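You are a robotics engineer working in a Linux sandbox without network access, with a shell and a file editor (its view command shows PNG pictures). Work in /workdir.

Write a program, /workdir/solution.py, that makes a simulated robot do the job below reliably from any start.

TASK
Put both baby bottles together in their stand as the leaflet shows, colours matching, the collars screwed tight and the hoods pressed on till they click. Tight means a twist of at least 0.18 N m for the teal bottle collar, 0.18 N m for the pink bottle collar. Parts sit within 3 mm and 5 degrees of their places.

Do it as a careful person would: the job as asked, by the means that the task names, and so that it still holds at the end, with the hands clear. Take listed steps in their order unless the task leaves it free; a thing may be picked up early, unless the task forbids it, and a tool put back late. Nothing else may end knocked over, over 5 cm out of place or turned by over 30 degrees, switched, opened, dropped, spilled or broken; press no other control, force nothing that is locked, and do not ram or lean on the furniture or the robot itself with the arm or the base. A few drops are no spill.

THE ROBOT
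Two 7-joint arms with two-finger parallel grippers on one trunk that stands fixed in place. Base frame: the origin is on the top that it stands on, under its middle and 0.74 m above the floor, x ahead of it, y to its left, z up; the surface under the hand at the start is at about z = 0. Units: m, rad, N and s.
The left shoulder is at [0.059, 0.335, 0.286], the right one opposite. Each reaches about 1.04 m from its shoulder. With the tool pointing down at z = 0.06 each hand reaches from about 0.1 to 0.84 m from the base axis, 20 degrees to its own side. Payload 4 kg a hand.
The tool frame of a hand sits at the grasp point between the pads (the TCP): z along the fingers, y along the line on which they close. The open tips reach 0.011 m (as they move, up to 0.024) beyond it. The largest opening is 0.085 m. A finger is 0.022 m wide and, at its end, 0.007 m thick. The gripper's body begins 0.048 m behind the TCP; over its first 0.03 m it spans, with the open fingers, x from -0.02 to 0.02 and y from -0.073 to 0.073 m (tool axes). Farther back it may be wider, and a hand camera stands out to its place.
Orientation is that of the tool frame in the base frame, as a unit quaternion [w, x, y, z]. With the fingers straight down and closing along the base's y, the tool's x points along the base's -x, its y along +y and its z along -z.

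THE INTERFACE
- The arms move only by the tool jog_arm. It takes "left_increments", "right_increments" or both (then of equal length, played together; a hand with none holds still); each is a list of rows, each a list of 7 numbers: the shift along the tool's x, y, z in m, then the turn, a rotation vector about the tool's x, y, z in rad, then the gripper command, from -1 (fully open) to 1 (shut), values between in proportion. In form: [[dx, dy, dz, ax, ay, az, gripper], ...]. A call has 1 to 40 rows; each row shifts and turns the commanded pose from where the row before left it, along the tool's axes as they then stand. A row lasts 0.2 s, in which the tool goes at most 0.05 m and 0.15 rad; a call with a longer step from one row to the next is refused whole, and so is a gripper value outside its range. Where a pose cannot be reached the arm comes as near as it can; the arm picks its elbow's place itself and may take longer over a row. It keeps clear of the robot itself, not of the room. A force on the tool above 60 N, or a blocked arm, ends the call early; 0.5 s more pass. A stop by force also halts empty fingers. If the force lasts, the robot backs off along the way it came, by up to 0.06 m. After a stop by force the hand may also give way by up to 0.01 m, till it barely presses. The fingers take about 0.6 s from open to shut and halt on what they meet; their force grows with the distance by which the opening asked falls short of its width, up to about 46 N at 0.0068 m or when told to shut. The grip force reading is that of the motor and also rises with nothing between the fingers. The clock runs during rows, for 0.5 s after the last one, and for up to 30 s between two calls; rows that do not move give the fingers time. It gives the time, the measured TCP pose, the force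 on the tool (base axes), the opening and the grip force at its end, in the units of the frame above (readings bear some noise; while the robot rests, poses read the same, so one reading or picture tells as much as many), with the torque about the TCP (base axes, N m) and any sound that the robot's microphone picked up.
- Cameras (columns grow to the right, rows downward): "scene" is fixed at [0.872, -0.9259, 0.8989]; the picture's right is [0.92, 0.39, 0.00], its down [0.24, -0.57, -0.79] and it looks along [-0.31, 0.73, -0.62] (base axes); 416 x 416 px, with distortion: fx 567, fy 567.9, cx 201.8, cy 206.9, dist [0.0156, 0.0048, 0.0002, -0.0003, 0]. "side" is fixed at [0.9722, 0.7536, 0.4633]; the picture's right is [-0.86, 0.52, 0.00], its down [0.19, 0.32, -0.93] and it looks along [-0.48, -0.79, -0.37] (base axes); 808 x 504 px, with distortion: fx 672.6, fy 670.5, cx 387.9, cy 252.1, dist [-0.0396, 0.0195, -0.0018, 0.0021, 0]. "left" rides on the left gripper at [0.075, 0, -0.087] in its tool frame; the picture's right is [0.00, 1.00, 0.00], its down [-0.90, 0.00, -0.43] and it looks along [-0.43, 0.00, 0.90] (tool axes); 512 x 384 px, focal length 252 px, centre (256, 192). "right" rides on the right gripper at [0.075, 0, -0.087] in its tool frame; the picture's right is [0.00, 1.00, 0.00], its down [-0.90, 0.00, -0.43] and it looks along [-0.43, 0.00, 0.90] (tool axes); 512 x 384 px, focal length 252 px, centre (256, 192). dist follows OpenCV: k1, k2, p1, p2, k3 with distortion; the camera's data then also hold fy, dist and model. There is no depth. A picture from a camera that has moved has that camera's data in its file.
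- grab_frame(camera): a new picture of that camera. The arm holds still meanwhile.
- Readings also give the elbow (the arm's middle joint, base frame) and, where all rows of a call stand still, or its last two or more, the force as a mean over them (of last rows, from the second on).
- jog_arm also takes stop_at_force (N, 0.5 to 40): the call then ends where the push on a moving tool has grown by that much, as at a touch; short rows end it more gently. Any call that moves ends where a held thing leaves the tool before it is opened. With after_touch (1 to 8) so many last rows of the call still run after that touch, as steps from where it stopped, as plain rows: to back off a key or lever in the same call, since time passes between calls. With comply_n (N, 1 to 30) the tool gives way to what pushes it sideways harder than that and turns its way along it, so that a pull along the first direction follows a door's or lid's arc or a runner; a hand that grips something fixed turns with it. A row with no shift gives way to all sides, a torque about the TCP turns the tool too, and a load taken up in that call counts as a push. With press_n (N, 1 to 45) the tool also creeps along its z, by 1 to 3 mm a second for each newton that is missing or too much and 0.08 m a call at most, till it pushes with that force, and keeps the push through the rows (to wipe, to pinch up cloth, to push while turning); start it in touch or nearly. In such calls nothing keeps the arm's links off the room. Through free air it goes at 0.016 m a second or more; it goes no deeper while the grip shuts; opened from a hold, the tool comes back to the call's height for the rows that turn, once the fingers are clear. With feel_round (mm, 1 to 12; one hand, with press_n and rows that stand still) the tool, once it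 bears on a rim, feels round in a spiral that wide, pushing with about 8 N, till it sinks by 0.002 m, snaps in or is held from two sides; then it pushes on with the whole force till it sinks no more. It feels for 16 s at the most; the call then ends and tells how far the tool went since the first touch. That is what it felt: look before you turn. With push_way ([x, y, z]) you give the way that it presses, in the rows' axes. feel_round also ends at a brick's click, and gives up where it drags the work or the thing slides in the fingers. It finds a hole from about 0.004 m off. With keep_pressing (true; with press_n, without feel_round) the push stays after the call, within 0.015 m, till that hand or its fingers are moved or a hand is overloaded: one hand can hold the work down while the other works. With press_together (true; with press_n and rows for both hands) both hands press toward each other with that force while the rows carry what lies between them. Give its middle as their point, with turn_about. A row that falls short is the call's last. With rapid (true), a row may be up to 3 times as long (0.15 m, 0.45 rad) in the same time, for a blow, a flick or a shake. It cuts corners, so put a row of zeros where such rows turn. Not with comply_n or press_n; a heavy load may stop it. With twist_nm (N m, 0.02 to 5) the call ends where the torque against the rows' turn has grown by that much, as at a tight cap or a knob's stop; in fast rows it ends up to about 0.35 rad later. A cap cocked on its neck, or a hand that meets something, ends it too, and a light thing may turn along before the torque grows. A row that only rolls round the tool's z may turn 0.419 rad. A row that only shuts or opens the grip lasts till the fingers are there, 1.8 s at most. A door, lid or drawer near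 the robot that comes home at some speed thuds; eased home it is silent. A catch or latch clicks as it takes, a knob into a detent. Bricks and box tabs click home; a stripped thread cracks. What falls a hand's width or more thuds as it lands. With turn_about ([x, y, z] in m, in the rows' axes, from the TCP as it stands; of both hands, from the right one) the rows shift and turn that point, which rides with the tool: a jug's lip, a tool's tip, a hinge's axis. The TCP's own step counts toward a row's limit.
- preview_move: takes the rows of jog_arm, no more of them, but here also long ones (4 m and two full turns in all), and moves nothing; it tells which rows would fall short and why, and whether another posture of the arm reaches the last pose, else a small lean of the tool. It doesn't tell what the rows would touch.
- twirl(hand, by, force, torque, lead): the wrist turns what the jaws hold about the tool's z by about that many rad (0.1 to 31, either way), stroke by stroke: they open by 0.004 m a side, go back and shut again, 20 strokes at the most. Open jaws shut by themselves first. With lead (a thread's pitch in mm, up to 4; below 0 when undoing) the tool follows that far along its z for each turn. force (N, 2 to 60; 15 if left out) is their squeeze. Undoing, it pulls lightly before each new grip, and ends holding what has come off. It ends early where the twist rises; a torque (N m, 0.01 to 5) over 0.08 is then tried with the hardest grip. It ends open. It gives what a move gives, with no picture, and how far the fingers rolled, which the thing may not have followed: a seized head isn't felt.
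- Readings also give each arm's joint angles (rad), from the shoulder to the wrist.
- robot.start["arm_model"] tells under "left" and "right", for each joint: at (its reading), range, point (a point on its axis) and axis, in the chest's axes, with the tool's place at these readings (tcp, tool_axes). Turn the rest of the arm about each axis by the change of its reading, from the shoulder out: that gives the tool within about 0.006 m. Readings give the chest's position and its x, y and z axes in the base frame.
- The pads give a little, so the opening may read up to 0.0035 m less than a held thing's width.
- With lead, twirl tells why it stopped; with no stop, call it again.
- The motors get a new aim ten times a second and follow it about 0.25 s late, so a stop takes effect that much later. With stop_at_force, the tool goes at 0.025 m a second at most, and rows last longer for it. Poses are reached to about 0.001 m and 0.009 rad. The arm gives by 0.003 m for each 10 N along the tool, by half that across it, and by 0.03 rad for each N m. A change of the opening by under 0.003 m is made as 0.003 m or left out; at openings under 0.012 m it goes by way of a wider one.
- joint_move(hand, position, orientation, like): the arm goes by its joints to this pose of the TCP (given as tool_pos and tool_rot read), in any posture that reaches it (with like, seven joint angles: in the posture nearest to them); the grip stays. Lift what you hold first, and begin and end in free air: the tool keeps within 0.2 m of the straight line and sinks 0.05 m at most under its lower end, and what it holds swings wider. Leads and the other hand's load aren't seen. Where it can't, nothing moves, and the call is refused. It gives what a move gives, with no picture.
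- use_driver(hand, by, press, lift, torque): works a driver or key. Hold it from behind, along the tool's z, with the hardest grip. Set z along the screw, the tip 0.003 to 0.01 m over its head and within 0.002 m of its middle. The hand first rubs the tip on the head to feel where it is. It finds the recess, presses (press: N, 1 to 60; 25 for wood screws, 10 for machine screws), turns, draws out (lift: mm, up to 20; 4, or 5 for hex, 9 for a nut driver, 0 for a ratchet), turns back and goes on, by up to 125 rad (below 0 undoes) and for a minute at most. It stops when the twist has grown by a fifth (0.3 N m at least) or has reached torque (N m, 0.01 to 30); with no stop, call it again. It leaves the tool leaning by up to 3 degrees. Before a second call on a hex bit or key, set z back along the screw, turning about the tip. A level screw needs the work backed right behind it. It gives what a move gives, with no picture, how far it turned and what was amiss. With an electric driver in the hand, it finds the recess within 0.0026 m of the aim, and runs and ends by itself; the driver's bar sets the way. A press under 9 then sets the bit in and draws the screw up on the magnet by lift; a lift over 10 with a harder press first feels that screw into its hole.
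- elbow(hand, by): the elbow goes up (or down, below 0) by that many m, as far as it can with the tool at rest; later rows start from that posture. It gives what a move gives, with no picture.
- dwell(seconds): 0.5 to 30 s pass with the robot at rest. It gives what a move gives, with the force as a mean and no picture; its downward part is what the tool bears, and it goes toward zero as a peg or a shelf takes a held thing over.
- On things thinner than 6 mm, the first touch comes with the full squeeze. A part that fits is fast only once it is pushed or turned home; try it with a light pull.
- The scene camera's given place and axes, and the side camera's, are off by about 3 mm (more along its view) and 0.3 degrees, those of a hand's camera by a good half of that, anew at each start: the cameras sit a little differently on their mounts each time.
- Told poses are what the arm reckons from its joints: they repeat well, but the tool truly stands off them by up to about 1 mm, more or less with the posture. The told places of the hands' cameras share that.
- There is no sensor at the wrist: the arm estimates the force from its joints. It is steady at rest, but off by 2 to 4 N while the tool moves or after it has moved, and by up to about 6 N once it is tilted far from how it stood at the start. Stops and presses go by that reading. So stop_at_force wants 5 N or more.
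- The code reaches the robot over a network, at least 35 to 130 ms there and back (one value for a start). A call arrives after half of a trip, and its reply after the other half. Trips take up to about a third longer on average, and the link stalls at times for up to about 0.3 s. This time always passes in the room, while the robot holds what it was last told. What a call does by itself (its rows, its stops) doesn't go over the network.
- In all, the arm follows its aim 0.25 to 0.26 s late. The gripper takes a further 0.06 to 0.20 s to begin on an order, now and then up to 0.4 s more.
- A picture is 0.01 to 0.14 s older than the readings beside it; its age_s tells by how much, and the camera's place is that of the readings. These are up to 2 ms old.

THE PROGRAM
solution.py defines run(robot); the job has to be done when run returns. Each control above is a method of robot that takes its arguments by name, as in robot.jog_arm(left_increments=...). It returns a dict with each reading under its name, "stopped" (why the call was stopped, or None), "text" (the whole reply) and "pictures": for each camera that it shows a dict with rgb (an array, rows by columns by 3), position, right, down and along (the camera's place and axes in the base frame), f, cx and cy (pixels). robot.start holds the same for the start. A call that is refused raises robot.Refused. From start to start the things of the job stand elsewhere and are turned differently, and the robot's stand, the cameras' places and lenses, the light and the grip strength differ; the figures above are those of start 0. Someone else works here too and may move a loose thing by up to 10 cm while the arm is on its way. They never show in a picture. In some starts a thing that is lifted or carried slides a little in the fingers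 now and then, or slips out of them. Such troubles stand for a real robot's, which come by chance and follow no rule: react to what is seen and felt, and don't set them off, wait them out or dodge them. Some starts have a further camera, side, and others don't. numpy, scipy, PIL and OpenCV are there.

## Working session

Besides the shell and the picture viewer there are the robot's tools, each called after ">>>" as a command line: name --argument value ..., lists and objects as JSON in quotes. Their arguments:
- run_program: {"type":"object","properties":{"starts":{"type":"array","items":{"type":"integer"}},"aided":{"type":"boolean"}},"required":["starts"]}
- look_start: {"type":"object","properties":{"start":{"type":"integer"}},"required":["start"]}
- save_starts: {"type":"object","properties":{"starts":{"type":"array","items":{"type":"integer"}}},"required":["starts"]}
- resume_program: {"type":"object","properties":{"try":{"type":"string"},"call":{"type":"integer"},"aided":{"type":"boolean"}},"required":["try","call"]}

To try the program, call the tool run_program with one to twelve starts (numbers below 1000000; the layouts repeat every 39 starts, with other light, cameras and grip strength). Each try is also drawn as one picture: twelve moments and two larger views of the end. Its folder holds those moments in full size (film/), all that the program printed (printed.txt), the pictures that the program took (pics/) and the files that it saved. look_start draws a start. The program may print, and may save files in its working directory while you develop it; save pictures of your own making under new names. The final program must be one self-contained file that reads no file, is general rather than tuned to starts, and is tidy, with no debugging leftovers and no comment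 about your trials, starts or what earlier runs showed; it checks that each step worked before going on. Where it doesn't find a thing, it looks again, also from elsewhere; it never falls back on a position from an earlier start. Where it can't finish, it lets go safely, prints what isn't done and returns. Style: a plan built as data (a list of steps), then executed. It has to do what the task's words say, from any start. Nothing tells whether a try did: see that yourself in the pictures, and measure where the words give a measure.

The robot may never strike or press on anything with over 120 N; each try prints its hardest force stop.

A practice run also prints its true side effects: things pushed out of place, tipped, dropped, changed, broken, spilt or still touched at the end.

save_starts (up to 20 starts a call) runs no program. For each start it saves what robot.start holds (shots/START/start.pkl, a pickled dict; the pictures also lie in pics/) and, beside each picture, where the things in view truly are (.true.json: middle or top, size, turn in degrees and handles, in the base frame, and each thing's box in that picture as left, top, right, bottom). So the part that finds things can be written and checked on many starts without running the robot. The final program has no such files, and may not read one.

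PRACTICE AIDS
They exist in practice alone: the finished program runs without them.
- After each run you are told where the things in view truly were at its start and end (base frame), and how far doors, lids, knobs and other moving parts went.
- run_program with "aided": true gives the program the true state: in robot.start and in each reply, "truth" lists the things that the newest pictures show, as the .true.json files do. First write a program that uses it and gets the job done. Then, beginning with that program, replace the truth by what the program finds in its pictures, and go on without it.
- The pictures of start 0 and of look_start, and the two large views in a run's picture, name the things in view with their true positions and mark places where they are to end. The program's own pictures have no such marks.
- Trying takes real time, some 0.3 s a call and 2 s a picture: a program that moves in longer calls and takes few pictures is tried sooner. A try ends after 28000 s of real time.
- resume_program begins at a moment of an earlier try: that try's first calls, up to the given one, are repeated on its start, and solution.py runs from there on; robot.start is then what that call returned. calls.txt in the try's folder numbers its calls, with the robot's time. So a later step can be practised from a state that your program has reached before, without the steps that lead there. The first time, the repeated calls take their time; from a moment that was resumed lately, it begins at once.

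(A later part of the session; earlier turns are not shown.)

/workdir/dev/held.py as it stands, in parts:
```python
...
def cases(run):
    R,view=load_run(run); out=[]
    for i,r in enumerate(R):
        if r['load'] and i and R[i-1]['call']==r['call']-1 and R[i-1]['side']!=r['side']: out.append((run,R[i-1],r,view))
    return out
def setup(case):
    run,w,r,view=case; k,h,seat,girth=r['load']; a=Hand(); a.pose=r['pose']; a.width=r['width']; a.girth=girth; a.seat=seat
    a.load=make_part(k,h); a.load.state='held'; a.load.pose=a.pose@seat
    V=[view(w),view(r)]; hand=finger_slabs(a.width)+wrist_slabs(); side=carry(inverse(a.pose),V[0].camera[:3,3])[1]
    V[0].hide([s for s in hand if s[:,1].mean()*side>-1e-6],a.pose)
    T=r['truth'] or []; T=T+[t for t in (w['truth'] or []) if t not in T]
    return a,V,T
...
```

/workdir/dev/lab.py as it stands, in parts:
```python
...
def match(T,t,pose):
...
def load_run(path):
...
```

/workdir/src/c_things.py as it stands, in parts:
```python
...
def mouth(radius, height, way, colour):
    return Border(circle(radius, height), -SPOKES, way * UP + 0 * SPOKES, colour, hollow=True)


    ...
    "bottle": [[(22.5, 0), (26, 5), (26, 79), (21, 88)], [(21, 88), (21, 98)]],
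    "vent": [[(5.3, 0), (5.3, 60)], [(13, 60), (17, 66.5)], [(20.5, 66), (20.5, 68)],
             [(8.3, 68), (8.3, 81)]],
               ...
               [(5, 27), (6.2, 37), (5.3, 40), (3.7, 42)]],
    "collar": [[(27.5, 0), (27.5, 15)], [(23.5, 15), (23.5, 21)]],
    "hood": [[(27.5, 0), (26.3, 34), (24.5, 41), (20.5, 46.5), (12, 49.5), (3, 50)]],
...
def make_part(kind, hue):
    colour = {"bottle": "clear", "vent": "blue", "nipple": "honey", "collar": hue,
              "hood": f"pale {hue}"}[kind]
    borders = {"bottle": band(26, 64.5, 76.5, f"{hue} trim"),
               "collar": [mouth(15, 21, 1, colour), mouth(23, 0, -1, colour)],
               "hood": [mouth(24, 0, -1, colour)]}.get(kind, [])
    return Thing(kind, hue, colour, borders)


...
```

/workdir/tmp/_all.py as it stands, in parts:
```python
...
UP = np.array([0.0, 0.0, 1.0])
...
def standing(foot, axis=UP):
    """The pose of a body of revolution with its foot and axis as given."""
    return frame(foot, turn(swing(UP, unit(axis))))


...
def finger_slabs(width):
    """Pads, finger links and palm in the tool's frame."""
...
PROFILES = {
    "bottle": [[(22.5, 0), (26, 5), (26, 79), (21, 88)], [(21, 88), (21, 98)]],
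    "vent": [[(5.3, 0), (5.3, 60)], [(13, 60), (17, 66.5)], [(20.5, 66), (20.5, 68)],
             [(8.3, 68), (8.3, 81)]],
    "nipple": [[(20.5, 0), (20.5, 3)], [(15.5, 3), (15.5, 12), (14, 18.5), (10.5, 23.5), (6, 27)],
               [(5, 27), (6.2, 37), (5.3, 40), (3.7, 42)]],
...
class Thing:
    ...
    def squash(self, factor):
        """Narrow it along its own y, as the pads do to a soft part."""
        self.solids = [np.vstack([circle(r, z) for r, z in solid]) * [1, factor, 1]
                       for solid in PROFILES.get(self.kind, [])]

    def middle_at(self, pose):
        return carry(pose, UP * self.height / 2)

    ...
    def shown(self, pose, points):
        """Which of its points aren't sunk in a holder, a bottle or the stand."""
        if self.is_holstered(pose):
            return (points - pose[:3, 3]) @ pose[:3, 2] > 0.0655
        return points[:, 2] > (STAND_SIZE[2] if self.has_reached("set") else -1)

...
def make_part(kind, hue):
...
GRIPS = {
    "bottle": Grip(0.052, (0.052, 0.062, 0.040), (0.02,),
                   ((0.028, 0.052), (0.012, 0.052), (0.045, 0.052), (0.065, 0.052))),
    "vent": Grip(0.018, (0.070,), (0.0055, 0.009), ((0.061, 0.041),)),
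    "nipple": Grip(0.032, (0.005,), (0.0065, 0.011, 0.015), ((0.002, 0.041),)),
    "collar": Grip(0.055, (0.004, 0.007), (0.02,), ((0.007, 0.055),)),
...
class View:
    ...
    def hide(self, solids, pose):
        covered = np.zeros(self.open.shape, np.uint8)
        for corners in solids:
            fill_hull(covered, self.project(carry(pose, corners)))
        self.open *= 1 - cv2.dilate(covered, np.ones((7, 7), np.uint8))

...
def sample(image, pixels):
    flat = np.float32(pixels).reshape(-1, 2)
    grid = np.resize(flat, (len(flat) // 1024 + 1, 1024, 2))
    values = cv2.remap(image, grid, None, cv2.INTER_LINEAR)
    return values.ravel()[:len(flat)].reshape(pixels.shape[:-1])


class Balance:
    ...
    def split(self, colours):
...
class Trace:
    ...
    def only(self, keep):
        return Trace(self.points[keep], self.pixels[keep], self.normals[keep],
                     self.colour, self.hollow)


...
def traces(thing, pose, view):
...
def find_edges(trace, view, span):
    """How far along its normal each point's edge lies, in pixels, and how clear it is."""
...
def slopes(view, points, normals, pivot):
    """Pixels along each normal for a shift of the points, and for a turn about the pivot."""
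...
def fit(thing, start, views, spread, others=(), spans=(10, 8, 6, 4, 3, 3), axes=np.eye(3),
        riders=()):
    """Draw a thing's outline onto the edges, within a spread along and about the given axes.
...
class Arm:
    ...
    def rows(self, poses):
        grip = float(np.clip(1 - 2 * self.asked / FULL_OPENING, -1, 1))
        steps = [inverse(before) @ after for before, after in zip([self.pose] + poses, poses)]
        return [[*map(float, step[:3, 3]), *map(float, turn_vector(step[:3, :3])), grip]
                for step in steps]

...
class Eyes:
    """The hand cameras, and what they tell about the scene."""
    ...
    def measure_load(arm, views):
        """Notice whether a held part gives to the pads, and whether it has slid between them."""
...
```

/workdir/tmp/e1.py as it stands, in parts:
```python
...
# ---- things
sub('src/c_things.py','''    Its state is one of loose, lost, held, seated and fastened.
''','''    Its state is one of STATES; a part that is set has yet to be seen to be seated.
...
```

View /workdir/tmp/m.png

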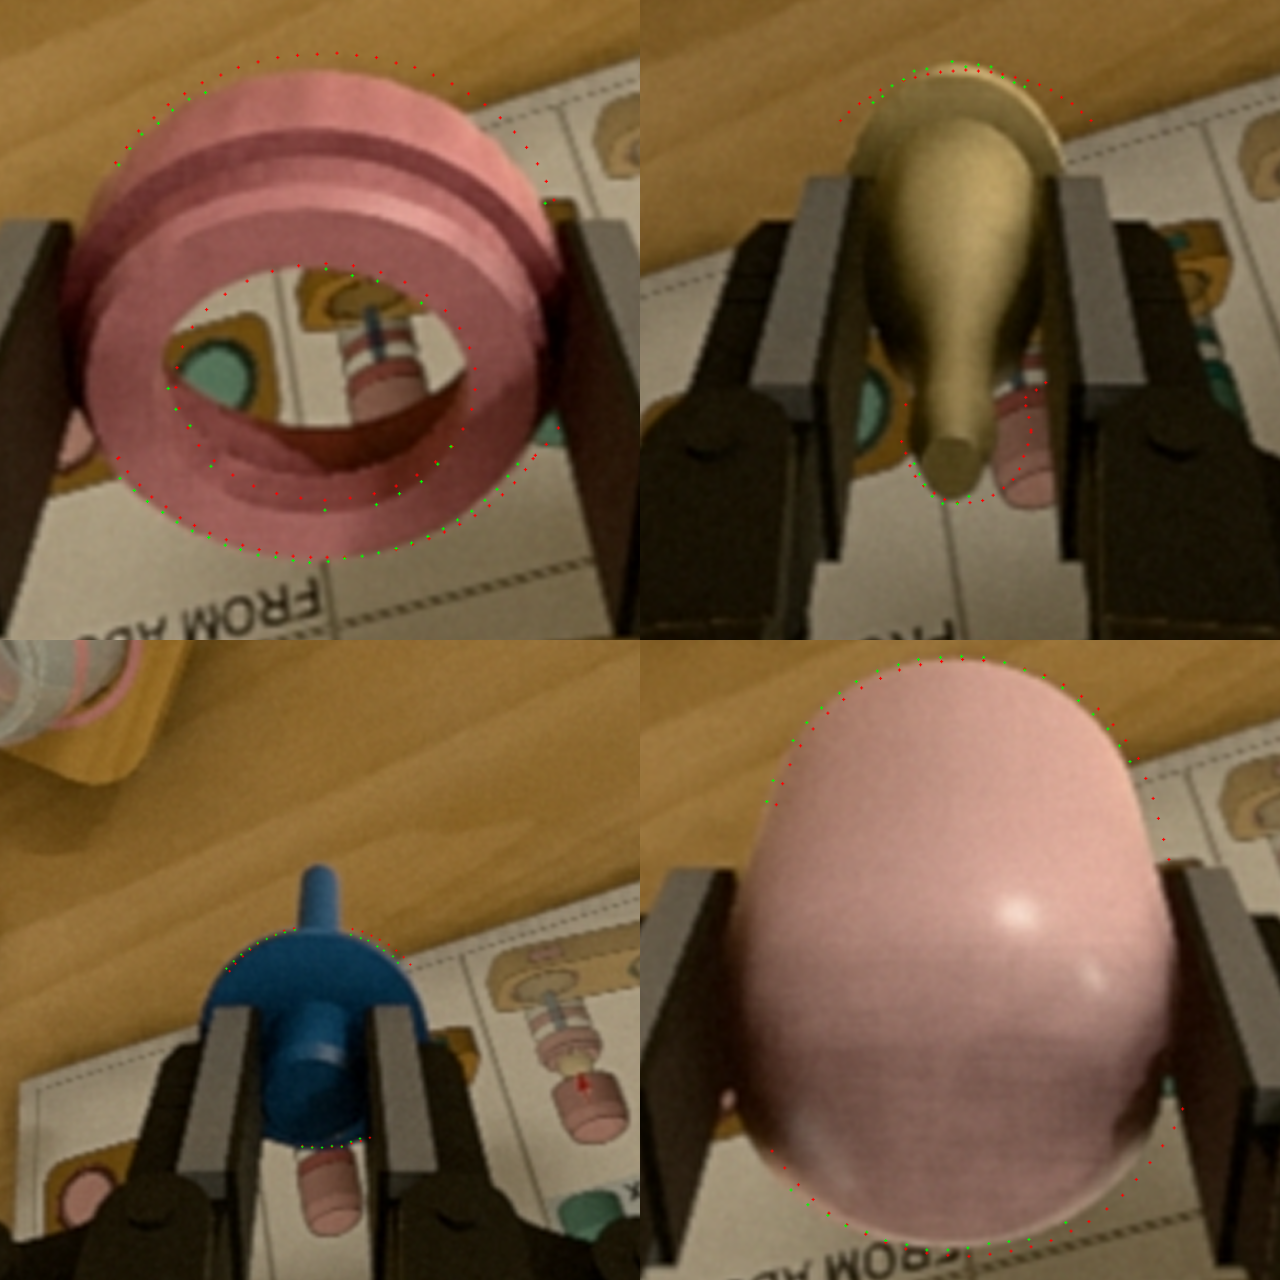

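```bash
cd /workdir && cat > tmp/p2.py <<'EOF'
# collect close views of upright parts with true poses
from dev.held import *
import pickle
S=[]
for run in sorted(glob.glob('runs/02[13]_*')):
    run=run[5:]; R,view=load_run(run)
    for i,r in enumerate(R):
        T=r['truth'] or []; cam=np.array(r['pic']['position'])
        for name,(pose,state) in r['things'].items():
            if ' ' not in name or pose is None or state=='lost': continue
            h,k=name.split(); t=make_part(k,h); t.state=state
            e,x=match(T,t,pose)
            if np.abs(e).max()>5 or x['tilt']!=0 or np.linalg.norm(t.middle_at(pose)-cam)>(.3 if state=='held' else .215): continue
            if state not in('held','loose'): continue
            if state=='held' and not r['load'] and 'other' not in r: continue
            f=1
            if state=='held' and k in('nipple','vent','hood'):
                w=r['width'] if r['load'] else r['other'][1]; f=min(w/GRIPS[k].width,1)
                if k=='nipple':
                    if w<.028: continue
                    f=1
            S.append((run,i,k,h,state,bool(r['load']),f,standing(np.array(x['centre'])-UP*t.height/2)))
import collections; print(collections.Counter((s[2],s[4],s[5]) for s in S)); pickle.dump(S,open('data/close.pkl','wb'))
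EOF
python3 -m tmp.p2
cat > tmp/p3.py <<'EOF'
from dev.held import *
import _all as A, pickle
kind=sys.argv[1]
if len(sys.argv)>2: PROFILES[kind]=eval(sys.argv[2])
S=[s for s in pk('data/close.pkl') if s[2]==kind]; cache={}; rows=[]
groups={}
for s in S: groups.setdefault((s[4],s[5] and s[4]=='held'),[]).append(s)
for g,L in groups.items():
  sup=[];mv=[]
  for run,i,k,h,state,own,f,pose in L[::max(len(L)//24,1)]:
    if run not in cache: cache[run]=load_run(run)
    R,view=cache[run]; r=R[i]; v=view(r); t=make_part(k,h); t.state=state; t.squash(f)
    if state=='held' and not own: v.hide(finger_slabs(r['other'][1]),r['other'][0])
    if state!='held' and r['load']: continue
    fr=fit(t,pose,[v],(.0008,.0008,.0003,.004,.004,.004),spans=(5,4,3)); sup.append(fr.support)
    for j,tr in enumerate(traces(t,fr.pose,v)):
        tr=tr.only((sample(v.open,tr.pixels)>.99)&t.shown(fr.pose,tr.points)) if len(tr.points) else tr
        if not len(tr.points): continue
        o,c=find_edges(tr,v,5); sl=slopes(v,tr.points,tr.normals,t.middle_at(pose))[:,:3]; n=np.linalg.norm(sl,axis=1)
        z=(tr.points-fr.pose[:3,3])[:,2]*1e3
        for q in zip(o/n*1e3,c,sl[:,2]/n,z): rows.append((str(g),j)+q)
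  print(g,len(sup),'support %.2f'%np.mean(sup))
for g in groups:
  for j in sorted({r[1] for r in rows}):
    X=np.array([r[2:] for r in rows if r[0]==str(g) and r[1]==j and r[3]>.3]); out=[]
    if len(X)<20: continue
    ang=np.degrees(np.arcsin(np.clip(X[:,2],-1,1)))
    for a in range(-60,61,15):
        m=np.abs(ang-a)<7.5
        out.append('%5.1f@%-3.0f'%(np.median(X[m,0]),np.median(X[m,3])) if m.sum()>8 else '    -    ')
    print(g[0][:4],int(g[1]),j,' '.join(out))
EOF
for k in collar hood nipple vent bottle; do echo $k; python3 -m tmp.p3 $k; done
```

```text
Counter({('vent', 'loose', False): 88, ('hood', 'loose', False): 67, ('bottle', 'loose', False): 62, ('vent', 'held', True): 53, ('bottle', 'held', True): 51, ('collar', 'held', True): 34, ('hood', 'held', True): 34, ('nipple', 'held', True): 33, ('hood', 'loose', True): 28, ('collar', 'loose', True): 27, ('collar', 'loose', False): 27, ('nipple', 'loose', False): 22, ('vent', 'loose', True): 15, ('nipple', 'loose', True): 10, ('nipple', 'held', False): 5, ('bottle', 'held', False): 3, ('vent', 'held', False): 3, ('bottle', 'loose', True): 2, ('collar', 'held', False): 2})
collar
('loose', False) 15 support 0.70
('held', True) 34 support 0.52
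('held', False) 2 support 0.56
loos 0 0     -       0.1@0    -0.8@0    -0.6@-0   -0.1@8    -0.6@15   -0.2@15      -         -    
loos 0 1     -         -         -         -         -         -      -0.0@21   -0.9@21   -0.6@21 
loos 0 2   0.7@21    0.5@21   -0.5@21   -0.1@21   -0.2@21   -0.1@21   -0.5@21      -         -    
held 1 0     -         -      -0.5@-0   -0.9@0    -0.4@0    -0.2@15   -0.4@15   -0.1@15      -    
held 1 1     -         -         -         -         -         -      -0.1@21   -0.1@21      -    
held 1 2   1.8@21   -0.9@21   -0.8@21    0.2@21   -0.4@21   -0.4@21   -0.2@21      -         -    
held 0 0     -         -         -         -      -0.9@6       -         -         -         -    
hood
('loose', False) 24 support 0.71
('held', True) 34 support 0.45
loos 0 0     -         -       0.4@0     0.6@-0    0.6@5     0.4@40    0.5@41   -0.7@46      -    
held 1 0   1.1@-0      -         -       0.2@0    -0.3@0       -       0.2@44    0.3@46      -    
nipple
('loose', False) 22 support 0.59
('held', True) 33 support 0.46
('held', False) 5 support 0.00
loos 0 0     -         -       0.5@0     0.2@0     0.5@2     0.3@3     0.5@3       -         -    
loos 0 1     -         -         -         -         -       0.6@18    0.5@18      -         -    
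loos 0 2     -         -         -         -         -       0.7@39    0.7@40      -         -    
held 1 0     -         -      -0.1@0    -0.0@0     0.2@0       -         -         -         -    
held 1 1     -         -         -         -         -         -       0.6@21      -         -    
held 1 2     -         -         -         -       0.0@36   -0.1@38    0.5@40    0.8@42      -    
held 0 0   0.1@0       -         -         -         -         -         -         -         -    
vent
('loose', False) 19 support 0.85
('held', True) 27 support 0.72
('held', False) 3 support 0.87
loos 0 2     -         -       0.5@66    0.1@66   -0.0@66    0.0@68   -0.0@68    0.3@68      -    
held 1 0     -         -         -      -1.3@-0   -0.8@9       -         -         -         -    
held 1 2     -         -       0.0@66   -0.3@66      -         -       1.4@68    0.3@68      -    
held 0 0     -         -         -         -      -1.0@27      -         -         -         -    
held 0 1   0.1@60      -         -         -         -         -         -         -         -    
bottle
('loose', False) 32 support 0.69
('held', True) 26 support 0.60
('held', False) 3 support 0.62
loos 0 0     -         -         -       0.1@5    -0.3@44   -0.4@79      -         -         -    
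loos 0 1     -         -         -         -       0.3@98    0.1@98    0.1@98    0.1@98      -    
loos 0 2     -         -         -       0.1@65      -         -         -         -         -    
loos 0 3     -         -         -         -         -       0.1@77      -         -         -    
held 1 0     -         -         -       0.1@5    -0.0@16      -         -         -         -    
held 1 1     -         -         -         -       0.2@97   -0.1@98    0.1@98    0.2@98      -    
held 1 2     -         -      -0.0@65    0.1@65      -         -         -         -         -    
held 1 3     -         -         -         -         -       0.1@77   -0.0@77      -         -    
held 0 0   0.5@-0      -       0.4@3       -      -0.1@35      -         -         -         -    
```

```bash
cd /workdir && python3 -m tmp.p3 collar "[[(26.2,0),(27.3,3),(27.3,14),(26.5,15)],[(23.5,15),(23.5,19.5),(22,21)]]"; python3 -m tmp.p3 collar "[[(26,0),(27.2,2),(27.2,13),(26.2,15)],[(23.5,15),(23.5,19),(22,21)]]";  python3 -m tmp.p3 vent "[[(4.3, 0), (4.3, 60)], [(13, 60), (17, 66.5)], [(20.5, 66), (20.5, 68)],[(8.3, 68), (8.3, 81)]]"
cat > tmp/h1.py <<'EOF'
from dev.held import *
import _all as A
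def main(runs,show=True):
    E={}
    for run in runs:
        for c in cases(run):
            a,V,T=setup(c); s0=a.seat; e0,x=match(T,a.load,a.load.pose); t0=np.degrees(np.arccos(a.load.pose[2,2]))-x['tilt']
            if x['tilt']<0: continue
            Eyes.measure_load(a,V); e,x=match(T,a.load,a.load.pose); dt=np.degrees(np.arccos(a.load.pose[2,2]))-x['tilt']
            E.setdefault(a.load.kind,[]).append((run[9:],c[2]['call'],np.hypot(*e[:2]),e[2],dt,a.seat is not s0))
    for k,L in E.items():
        print(k,' '.join(f"{r}#{c}:{h:.1f}/{z:.1f}/{t:.0f}{'*' if s else ''}" for r,c,h,z,t,s in L if show or h>2.5 or abs(z)>3 or abs(t)>4.5),'| rms',np.sqrt(np.mean(np.square([l[2:5] for l in L]),0)).round(1),len(L))
if __name__=='__main__':
    main([r[5:] for p in sys.argv[1:] for r in sorted(glob.glob('runs/'+p+'*'))],show=False)
EOF
python3 -m tmp.h1 023
```

```text
('loose', False) 15 support 0.72
('held', True) 34 support 0.45
('held', False) 2 support 0.75
loos 0 0     -       0.5@-0   -0.1@-0    0.0@3     0.0@5    -0.2@14    0.6@14      -         -    
loos 0 1     -         -         -         -         -         -       0.8@20    0.4@20    0.4@21 
loos 0 2   0.4@21    0.3@21   -0.6@21   -0.1@21   -0.2@21   -0.0@21   -0.3@21      -         -    
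held 1 0     -         -       0.1@-0   -0.1@3    -0.1@3     0.2@14    0.4@14    1.0@15      -    
held 1 1     -         -         -         -         -         -       0.8@20    0.9@20   -1.6@21 
held 1 2   1.5@21   -1.1@21   -0.8@21    0.2@21   -0.4@21   -0.2@21    0.2@21      -         -    
held 0 0     -         -         -         -         -         -         -         -         -    
('loose', False) 15 support 0.69
('held', True) 34 support 0.42
('held', False) 2 support 0.78
loos 0 0     -       0.6@-0   -0.1@2    -0.1@2     0.1@7     0.2@13    1.0@15      -         -    
loos 0 1     -         -         -         -         -         -       1.1@19    0.5@21    0.4@21 
loos 0 2   0.4@21    0.2@21   -0.6@21   -0.1@21   -0.2@21    0.0@21   -0.2@21      -         -    
held 1 0     -         -       0.0@2    -0.2@2    -0.1@2     0.5@13    0.8@15    1.3@15      -    
held 1 1     -         -         -         -         -         -       1.0@19    0.9@21   -1.6@21 
held 1 2   1.5@21   -1.0@21   -0.8@21    0.2@21   -0.4@21   -0.2@21    0.1@21      -         -    
held 0 0     -         -         -         -         -         -         -         -         -    
('loose', False) 19 support 0.85
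('held', True) 27 support 0.77
('held', False) 3 support 0.86
loos 0 2     -         -       0.5@66    0.1@66   -0.0@66    0.0@68   -0.0@68    0.3@68      -    
held 1 0     -         -         -      -0.3@-0    0.1@9       -         -         -         -    
held 1 2     -         -       0.0@66   -0.2@66      -         -       1.3@68    0.3@68      -    
held 0 0     -         -         -         -      -0.0@27      -         -         -         -    
held 0 1   0.2@60      -         -         -         -         -         -         -         -    
bottle  | rms [1.2 0.8 0.6] 12
vent 1000#106:1.8/-3.8/1* | rms [1.1 1.4 0.9] 8
nipple 1000#157:7.0/4.1/16* 1002#203:2.5/0.5/12* 1009#174:7.1/3.0/17* | rms [3.7 1.9 9.3] 8
collar 1008#268:3.9/-2.1/-10* 1009#266:2.5/-3.0/-10* | rms [2.  1.7 5.5] 8
hood  | rms [0.8 1.2 1.6] 7
```

```bash
cd /workdir && cat > tmp/e3.py <<'EOF'
import sys; sys.path.insert(0,'/workdir')
from dev.ed import *
sub('src/c_things.py','''"collar": [[(27.5, 0), (27.5, 15)], [(23.5, 15), (23.5, 21)]],''','''"collar": [[(26.2, 0), (27.3, 3), (27.3, 15)], [(23.5, 15), (23.5, 21)]],''')
sub('src/c_things.py','[(5.3, 0), (5.3, 60)]','[(4.3, 0), (4.3, 60)]')
sub('src/c_things.py','mouth(15, 21, 1, colour)','mouth(15.4, 21, 1, colour)')
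EOF
python3 tmp/e3.py; python3 -m tmp.p3 collar; python3 -m tmp.h1 023 | grep -v bottle; python3 -m dev.held 023_start1009:266,199 023_start1008:268 023_start1000:252
```

```text
('loose', False) 15 support 0.72
('held', True) 34 support 0.59
('held', False) 2 support 0.76
loos 0 0     -       0.8@0    -0.0@0     0.1@3     0.1@7    -0.4@15    0.1@15      -         -    
loos 0 1     -         -         -         -         -         -       0.0@21   -0.6@21   -0.4@21 
loos 0 2   0.7@21    0.6@21   -0.2@21    0.2@21    0.1@21    0.2@21   -0.1@21      -         -    
held 1 0     -         -       0.0@0    -0.1@3    -0.2@3    -0.1@15   -0.2@15      -         -    
held 1 1     -         -         -         -         -         -      -0.0@21    0.0@21      -    
held 1 2   1.8@21   -0.9@21   -0.5@21    0.5@21    0.0@21   -0.0@21    0.2@21      -         -    
held 0 0     -         -         -         -         -         -         -         -         -    
vent 1000#106:2.1/-4.4/0* | rms [1.  1.6 0.7] 8
nipple 1000#157:7.0/4.1/16* 1002#203:2.5/0.5/12* 1009#174:7.1/3.0/17* | rms [3.7 1.9 9.3] 8
collar 1009#199:0.7/-1.2/6* 1009#266:1.3/-2.3/-8* | rms [1.  1.2 3.7] 8
hood  | rms [0.8 1.2 1.6] 7
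023_start1009 199 [-0.017  0.668 -1.231] 16.448669497149986 10
023_start1009 266 [-1.138 -0.651 -2.346] 4.054420262357712 12
023_start1008 268 [-0.532 -1.02   0.029] 10.025474935552605 12
023_start1000 252 [1.262 1.589 0.51 ] 0.4216946622105833 0
```

View /workdir/tmp/m.png

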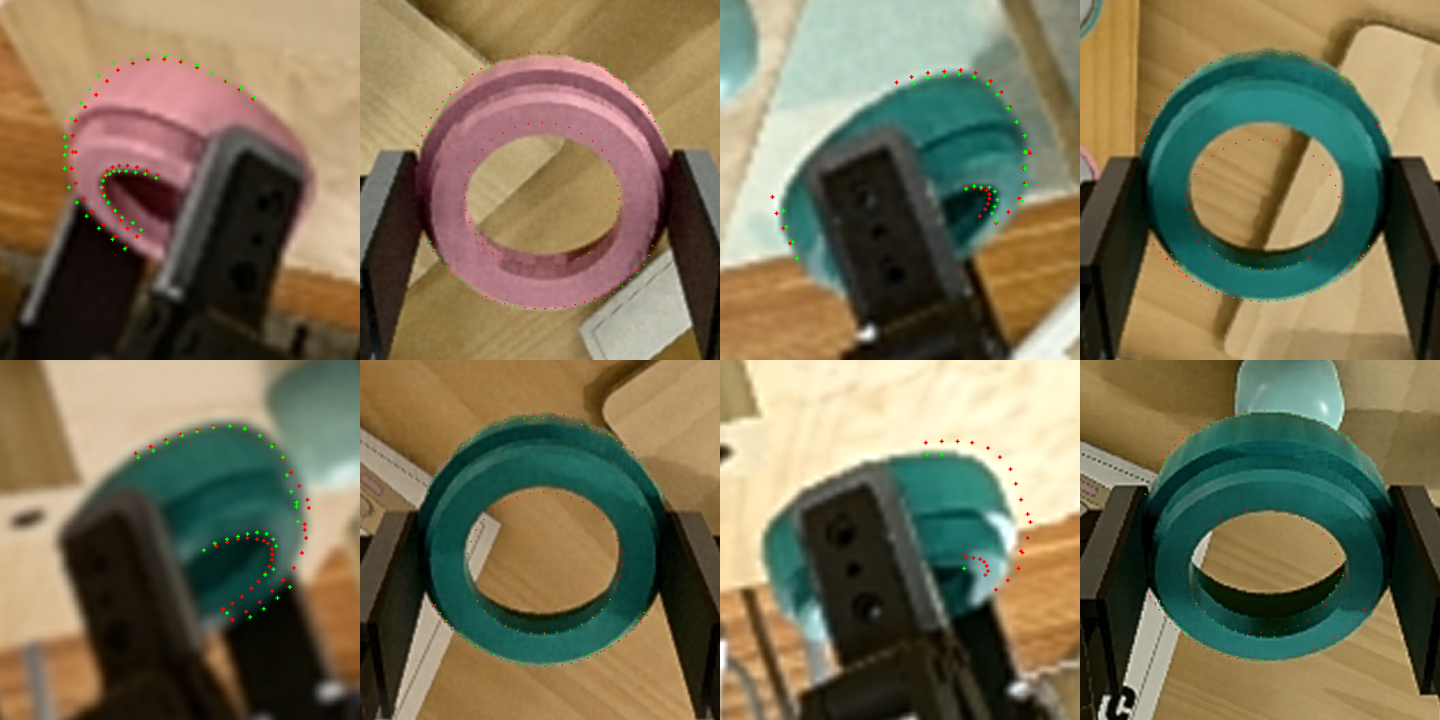

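```bash
cd /workdir && ls -la . src dev tmp | head -120 && wc -l src/*.py && cat build.py
```

```text
.:
total 204
drwxr-xr-x 12 agent agent  4096 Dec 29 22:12 .
drwxr-xr-x 22 root  root   4096 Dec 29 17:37 ..
-rw-r--r--  1 agent agent   292 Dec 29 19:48 build.py
-rw-r--r--  1 agent agent  1856 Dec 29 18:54 colstat.py
drwxr-xr-x  2 agent agent  4096 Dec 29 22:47 data
drwxr-xr-x  2 agent agent  4096 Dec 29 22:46 dev
-rw-r--r--  1 agent agent   966 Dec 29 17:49 exp1.py
-rw-r--r--  1 agent agent  1638 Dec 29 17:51 exp2.py
-rw-r--r--  1 agent agent  2415 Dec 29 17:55 exp3.py
-rw-r--r--  1 agent agent  1177 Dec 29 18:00 exp4.py
-rw-r--r--  1 agent agent  2231 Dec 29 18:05 exp5.py
-rw-r--r--  1 agent agent  2575 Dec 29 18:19 exp6.py
-rw-r--r--  1 agent agent  1260 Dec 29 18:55 exp7.py
-rw-r--r--  1 agent agent  2337 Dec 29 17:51 lib0.py
-rw-r--r--  1 agent agent  1906 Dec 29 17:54 mont.py
drwxr-xr-x  2 agent agent  4096 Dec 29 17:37 pics
drwxr-xr-x 74 agent agent  4096 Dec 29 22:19 runs
drwxr-xr-x 41 agent agent  4096 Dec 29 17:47 shots
-rw-r--r--  1 agent agent 97805 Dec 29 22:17 solution.py
drwxr-xr-x  2 agent agent  4096 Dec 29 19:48 src
drwxr-xr-x  2 agent agent  4096 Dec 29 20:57 src_ctx3
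drwxr-xr-x  2 agent agent  4096 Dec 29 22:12 src_ctx4
drwxr-xr-x  3 agent agent  4096 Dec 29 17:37 start0
-rw-r--r--  1 agent agent   704 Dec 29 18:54 t1.py
drwxr-xr-x  2 agent agent  4096 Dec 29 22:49 tmp
-rw-r--r--  1 agent agent   357 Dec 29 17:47 tools.py

dev:
total 60
drwxr-xr-x  2 agent agent 4096 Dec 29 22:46 .
drwxr-xr-x 12 agent agent 4096 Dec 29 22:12 ..
-rw-r--r--  1 agent agent  956 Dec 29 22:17 butter.py
-rw-r--r--  1 agent agent  273 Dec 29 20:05 ed.py
-rw-r--r--  1 agent agent 6222 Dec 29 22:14 fake.py
-rw-r--r--  1 agent agent 1089 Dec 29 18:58 grip_data.py
-rw-r--r--  1 agent agent 1528 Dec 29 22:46 held.py
-rw-r--r--  1 agent agent 3012 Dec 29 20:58 lab.py
-rw-r--r--  1 agent agent  533 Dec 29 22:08 p1.py
-rw-r--r--  1 agent agent  822 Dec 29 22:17 skew.py
-rw-r--r--  1 agent agent 1025 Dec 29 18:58 survey_data.py
-rw-r--r--  1 agent agent 6220 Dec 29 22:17 trace.py
-rwxr-xr-x  1 agent agent  373 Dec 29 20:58 two.sh

src:
total 120
drwxr-xr-x  2 agent agent  4096 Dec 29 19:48 .
drwxr-xr-x 12 agent agent  4096 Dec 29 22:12 ..
-rw-r--r--  1 agent agent  2666 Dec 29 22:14 a_geometry.py
-rw-r--r--  1 agent agent  2209 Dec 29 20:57 b_gripper.py
-rw-r--r--  1 agent agent  8305 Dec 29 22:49 c_things.py
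-rw-r--r--  1 agent agent 12990 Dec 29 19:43 d_sight.py
-rw-r--r--  1 agent agent  7279 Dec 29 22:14 e_search.py
-rw-r--r--  1 agent agent 10066 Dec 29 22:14 f_arm.py
-rw-r--r--  1 agent agent  4373 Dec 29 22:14 g_scene.py
-rw-r--r--  1 agent agent 19066 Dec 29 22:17 h_planner.py
-rw-r--r--  1 agent agent 10149 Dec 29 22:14 i_eyes.py
-rw-r--r--  1 agent agent 13651 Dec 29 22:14 j_job.py

tmp:
total 23984
drwxr-xr-x  2 agent agent    4096 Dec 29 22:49 .
drwxr-xr-x 12 agent agent    4096 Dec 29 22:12 ..
-rw-r--r--  1 agent agent   90772 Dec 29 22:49 _all.py
-rw-r--r--  1 agent agent  969369 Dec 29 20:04 a.png
-rw-r--r--  1 agent agent   55536 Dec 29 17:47 all.txt
-rw-r--r--  1 agent agent  493374 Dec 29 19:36 b.png
-rw-r--r--  1 agent agent     881 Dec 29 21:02 cl.py
-rw-r--r--  1 agent agent   28783 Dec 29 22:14 e1.py
-rw-r--r--  1 agent agent    2032 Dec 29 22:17 e2.py
-rw-r--r--  1 agent agent     385 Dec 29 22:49 e3.py
-rw-r--r--  1 agent agent     157 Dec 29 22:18 fa.txt
-rw-r--r--  1 agent agent     218 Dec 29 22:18 fb.txt
-rw-r--r--  1 agent agent     887 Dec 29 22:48 h1.py
-rw-r--r--  1 agent agent     403 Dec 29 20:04 h2.py
-rw-r--r--  1 agent agent    1361 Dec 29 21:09 k1.py
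-rw-r--r--  1 agent agent     615 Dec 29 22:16 k2.py
-rw-r--r--  1 agent agent 1274912 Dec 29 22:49 m.png
-rw-r--r--  1 agent agent    2154 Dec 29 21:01 p0.txt
-rw-r--r--  1 agent agent     417 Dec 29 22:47 p1.py
-rw-r--r--  1 agent agent    1247 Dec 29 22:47 p2.py
-rw-r--r--  1 agent agent    1640 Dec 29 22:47 p3.py
-rw-r--r--  1 agent agent    2214 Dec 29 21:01 p9.txt
-rw-r--r--  1 agent agent     298 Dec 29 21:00 prof.py
-rw-r--r--  1 agent agent 9959142 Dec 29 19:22 rec.pkl
-rw-r--r--  1 agent agent     686 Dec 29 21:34 s1.py
-rw-r--r--  1 agent agent     604 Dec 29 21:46 s2.py
-rw-r--r--  1 agent agent 3548709 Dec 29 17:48 sc0.png
-rw-r--r--  1 agent agent 3566911 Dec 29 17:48 sc1.png
-rw-r--r--  1 agent agent 3480818 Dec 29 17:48 sc2.png
-rw-r--r--  1 agent agent  920438 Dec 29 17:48 sc3.png
-rw-r--r--  1 agent agent     479 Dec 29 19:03 v1.py
-rw-r--r--  1 agent agent     395 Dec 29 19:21 v10.py
-rw-r--r--  1 agent agent    1668 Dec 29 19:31 v11.py
-rw-r--r--  1 agent agent     535 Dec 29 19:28 v12.py
-rw-r--r--  1 agent agent    1114 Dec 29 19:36 v13.py
-rw-r--r--  1 agent agent    1132 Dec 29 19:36 v14.py
-rw-r--r--  1 agent agent     901 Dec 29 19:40 v15.py
-rw-r--r--  1 agent agent     609 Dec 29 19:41 v16.py
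-rw-r--r--  1 agent agent     708 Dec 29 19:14 v2.py
-rw-r--r--  1 agent agent    3378 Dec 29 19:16 v3.py
-rw-r--r--  1 agent agent    3787 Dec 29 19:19 v3b.py
-rw-r--r--  1 agent agent    1006 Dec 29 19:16 v4.py
-rw-r--r--  1 agent agent     500 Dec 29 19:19 v5.py
-rw-r--r--  1 agent agent    1898 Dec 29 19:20 v6.py
-rw-r--r--  1 agent agent    1213 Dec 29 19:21 v7.py
-rw-r--r--  1 agent agent     487 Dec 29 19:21 v8.py
-rw-r--r--  1 agent agent    2461 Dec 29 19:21 v9.py
   93 src/a_geometry.py
   51 src/b_gripper.py
  211 src/c_things.py
  273 src/d_sight.py
  138 src/e_search.py
  235 src/f_arm.py
   86 src/g_scene.py
  364 src/h_planner.py
  209 src/i_eyes.py
  311 src/j_job.py
 1971 total
import sys,glob
src='\n\n'.join(open(f).read() for f in sorted(glob.glob('/workdir/src/*.py')))
for extra in sys.argv[1:]: src+='\n\n'+open(f'/workdir/dev/{extra}.py').read()
open('/workdir/solution.py','w').write(src); compile(src,'solution.py','exec'); print(len(src.splitlines()),'lines')
```

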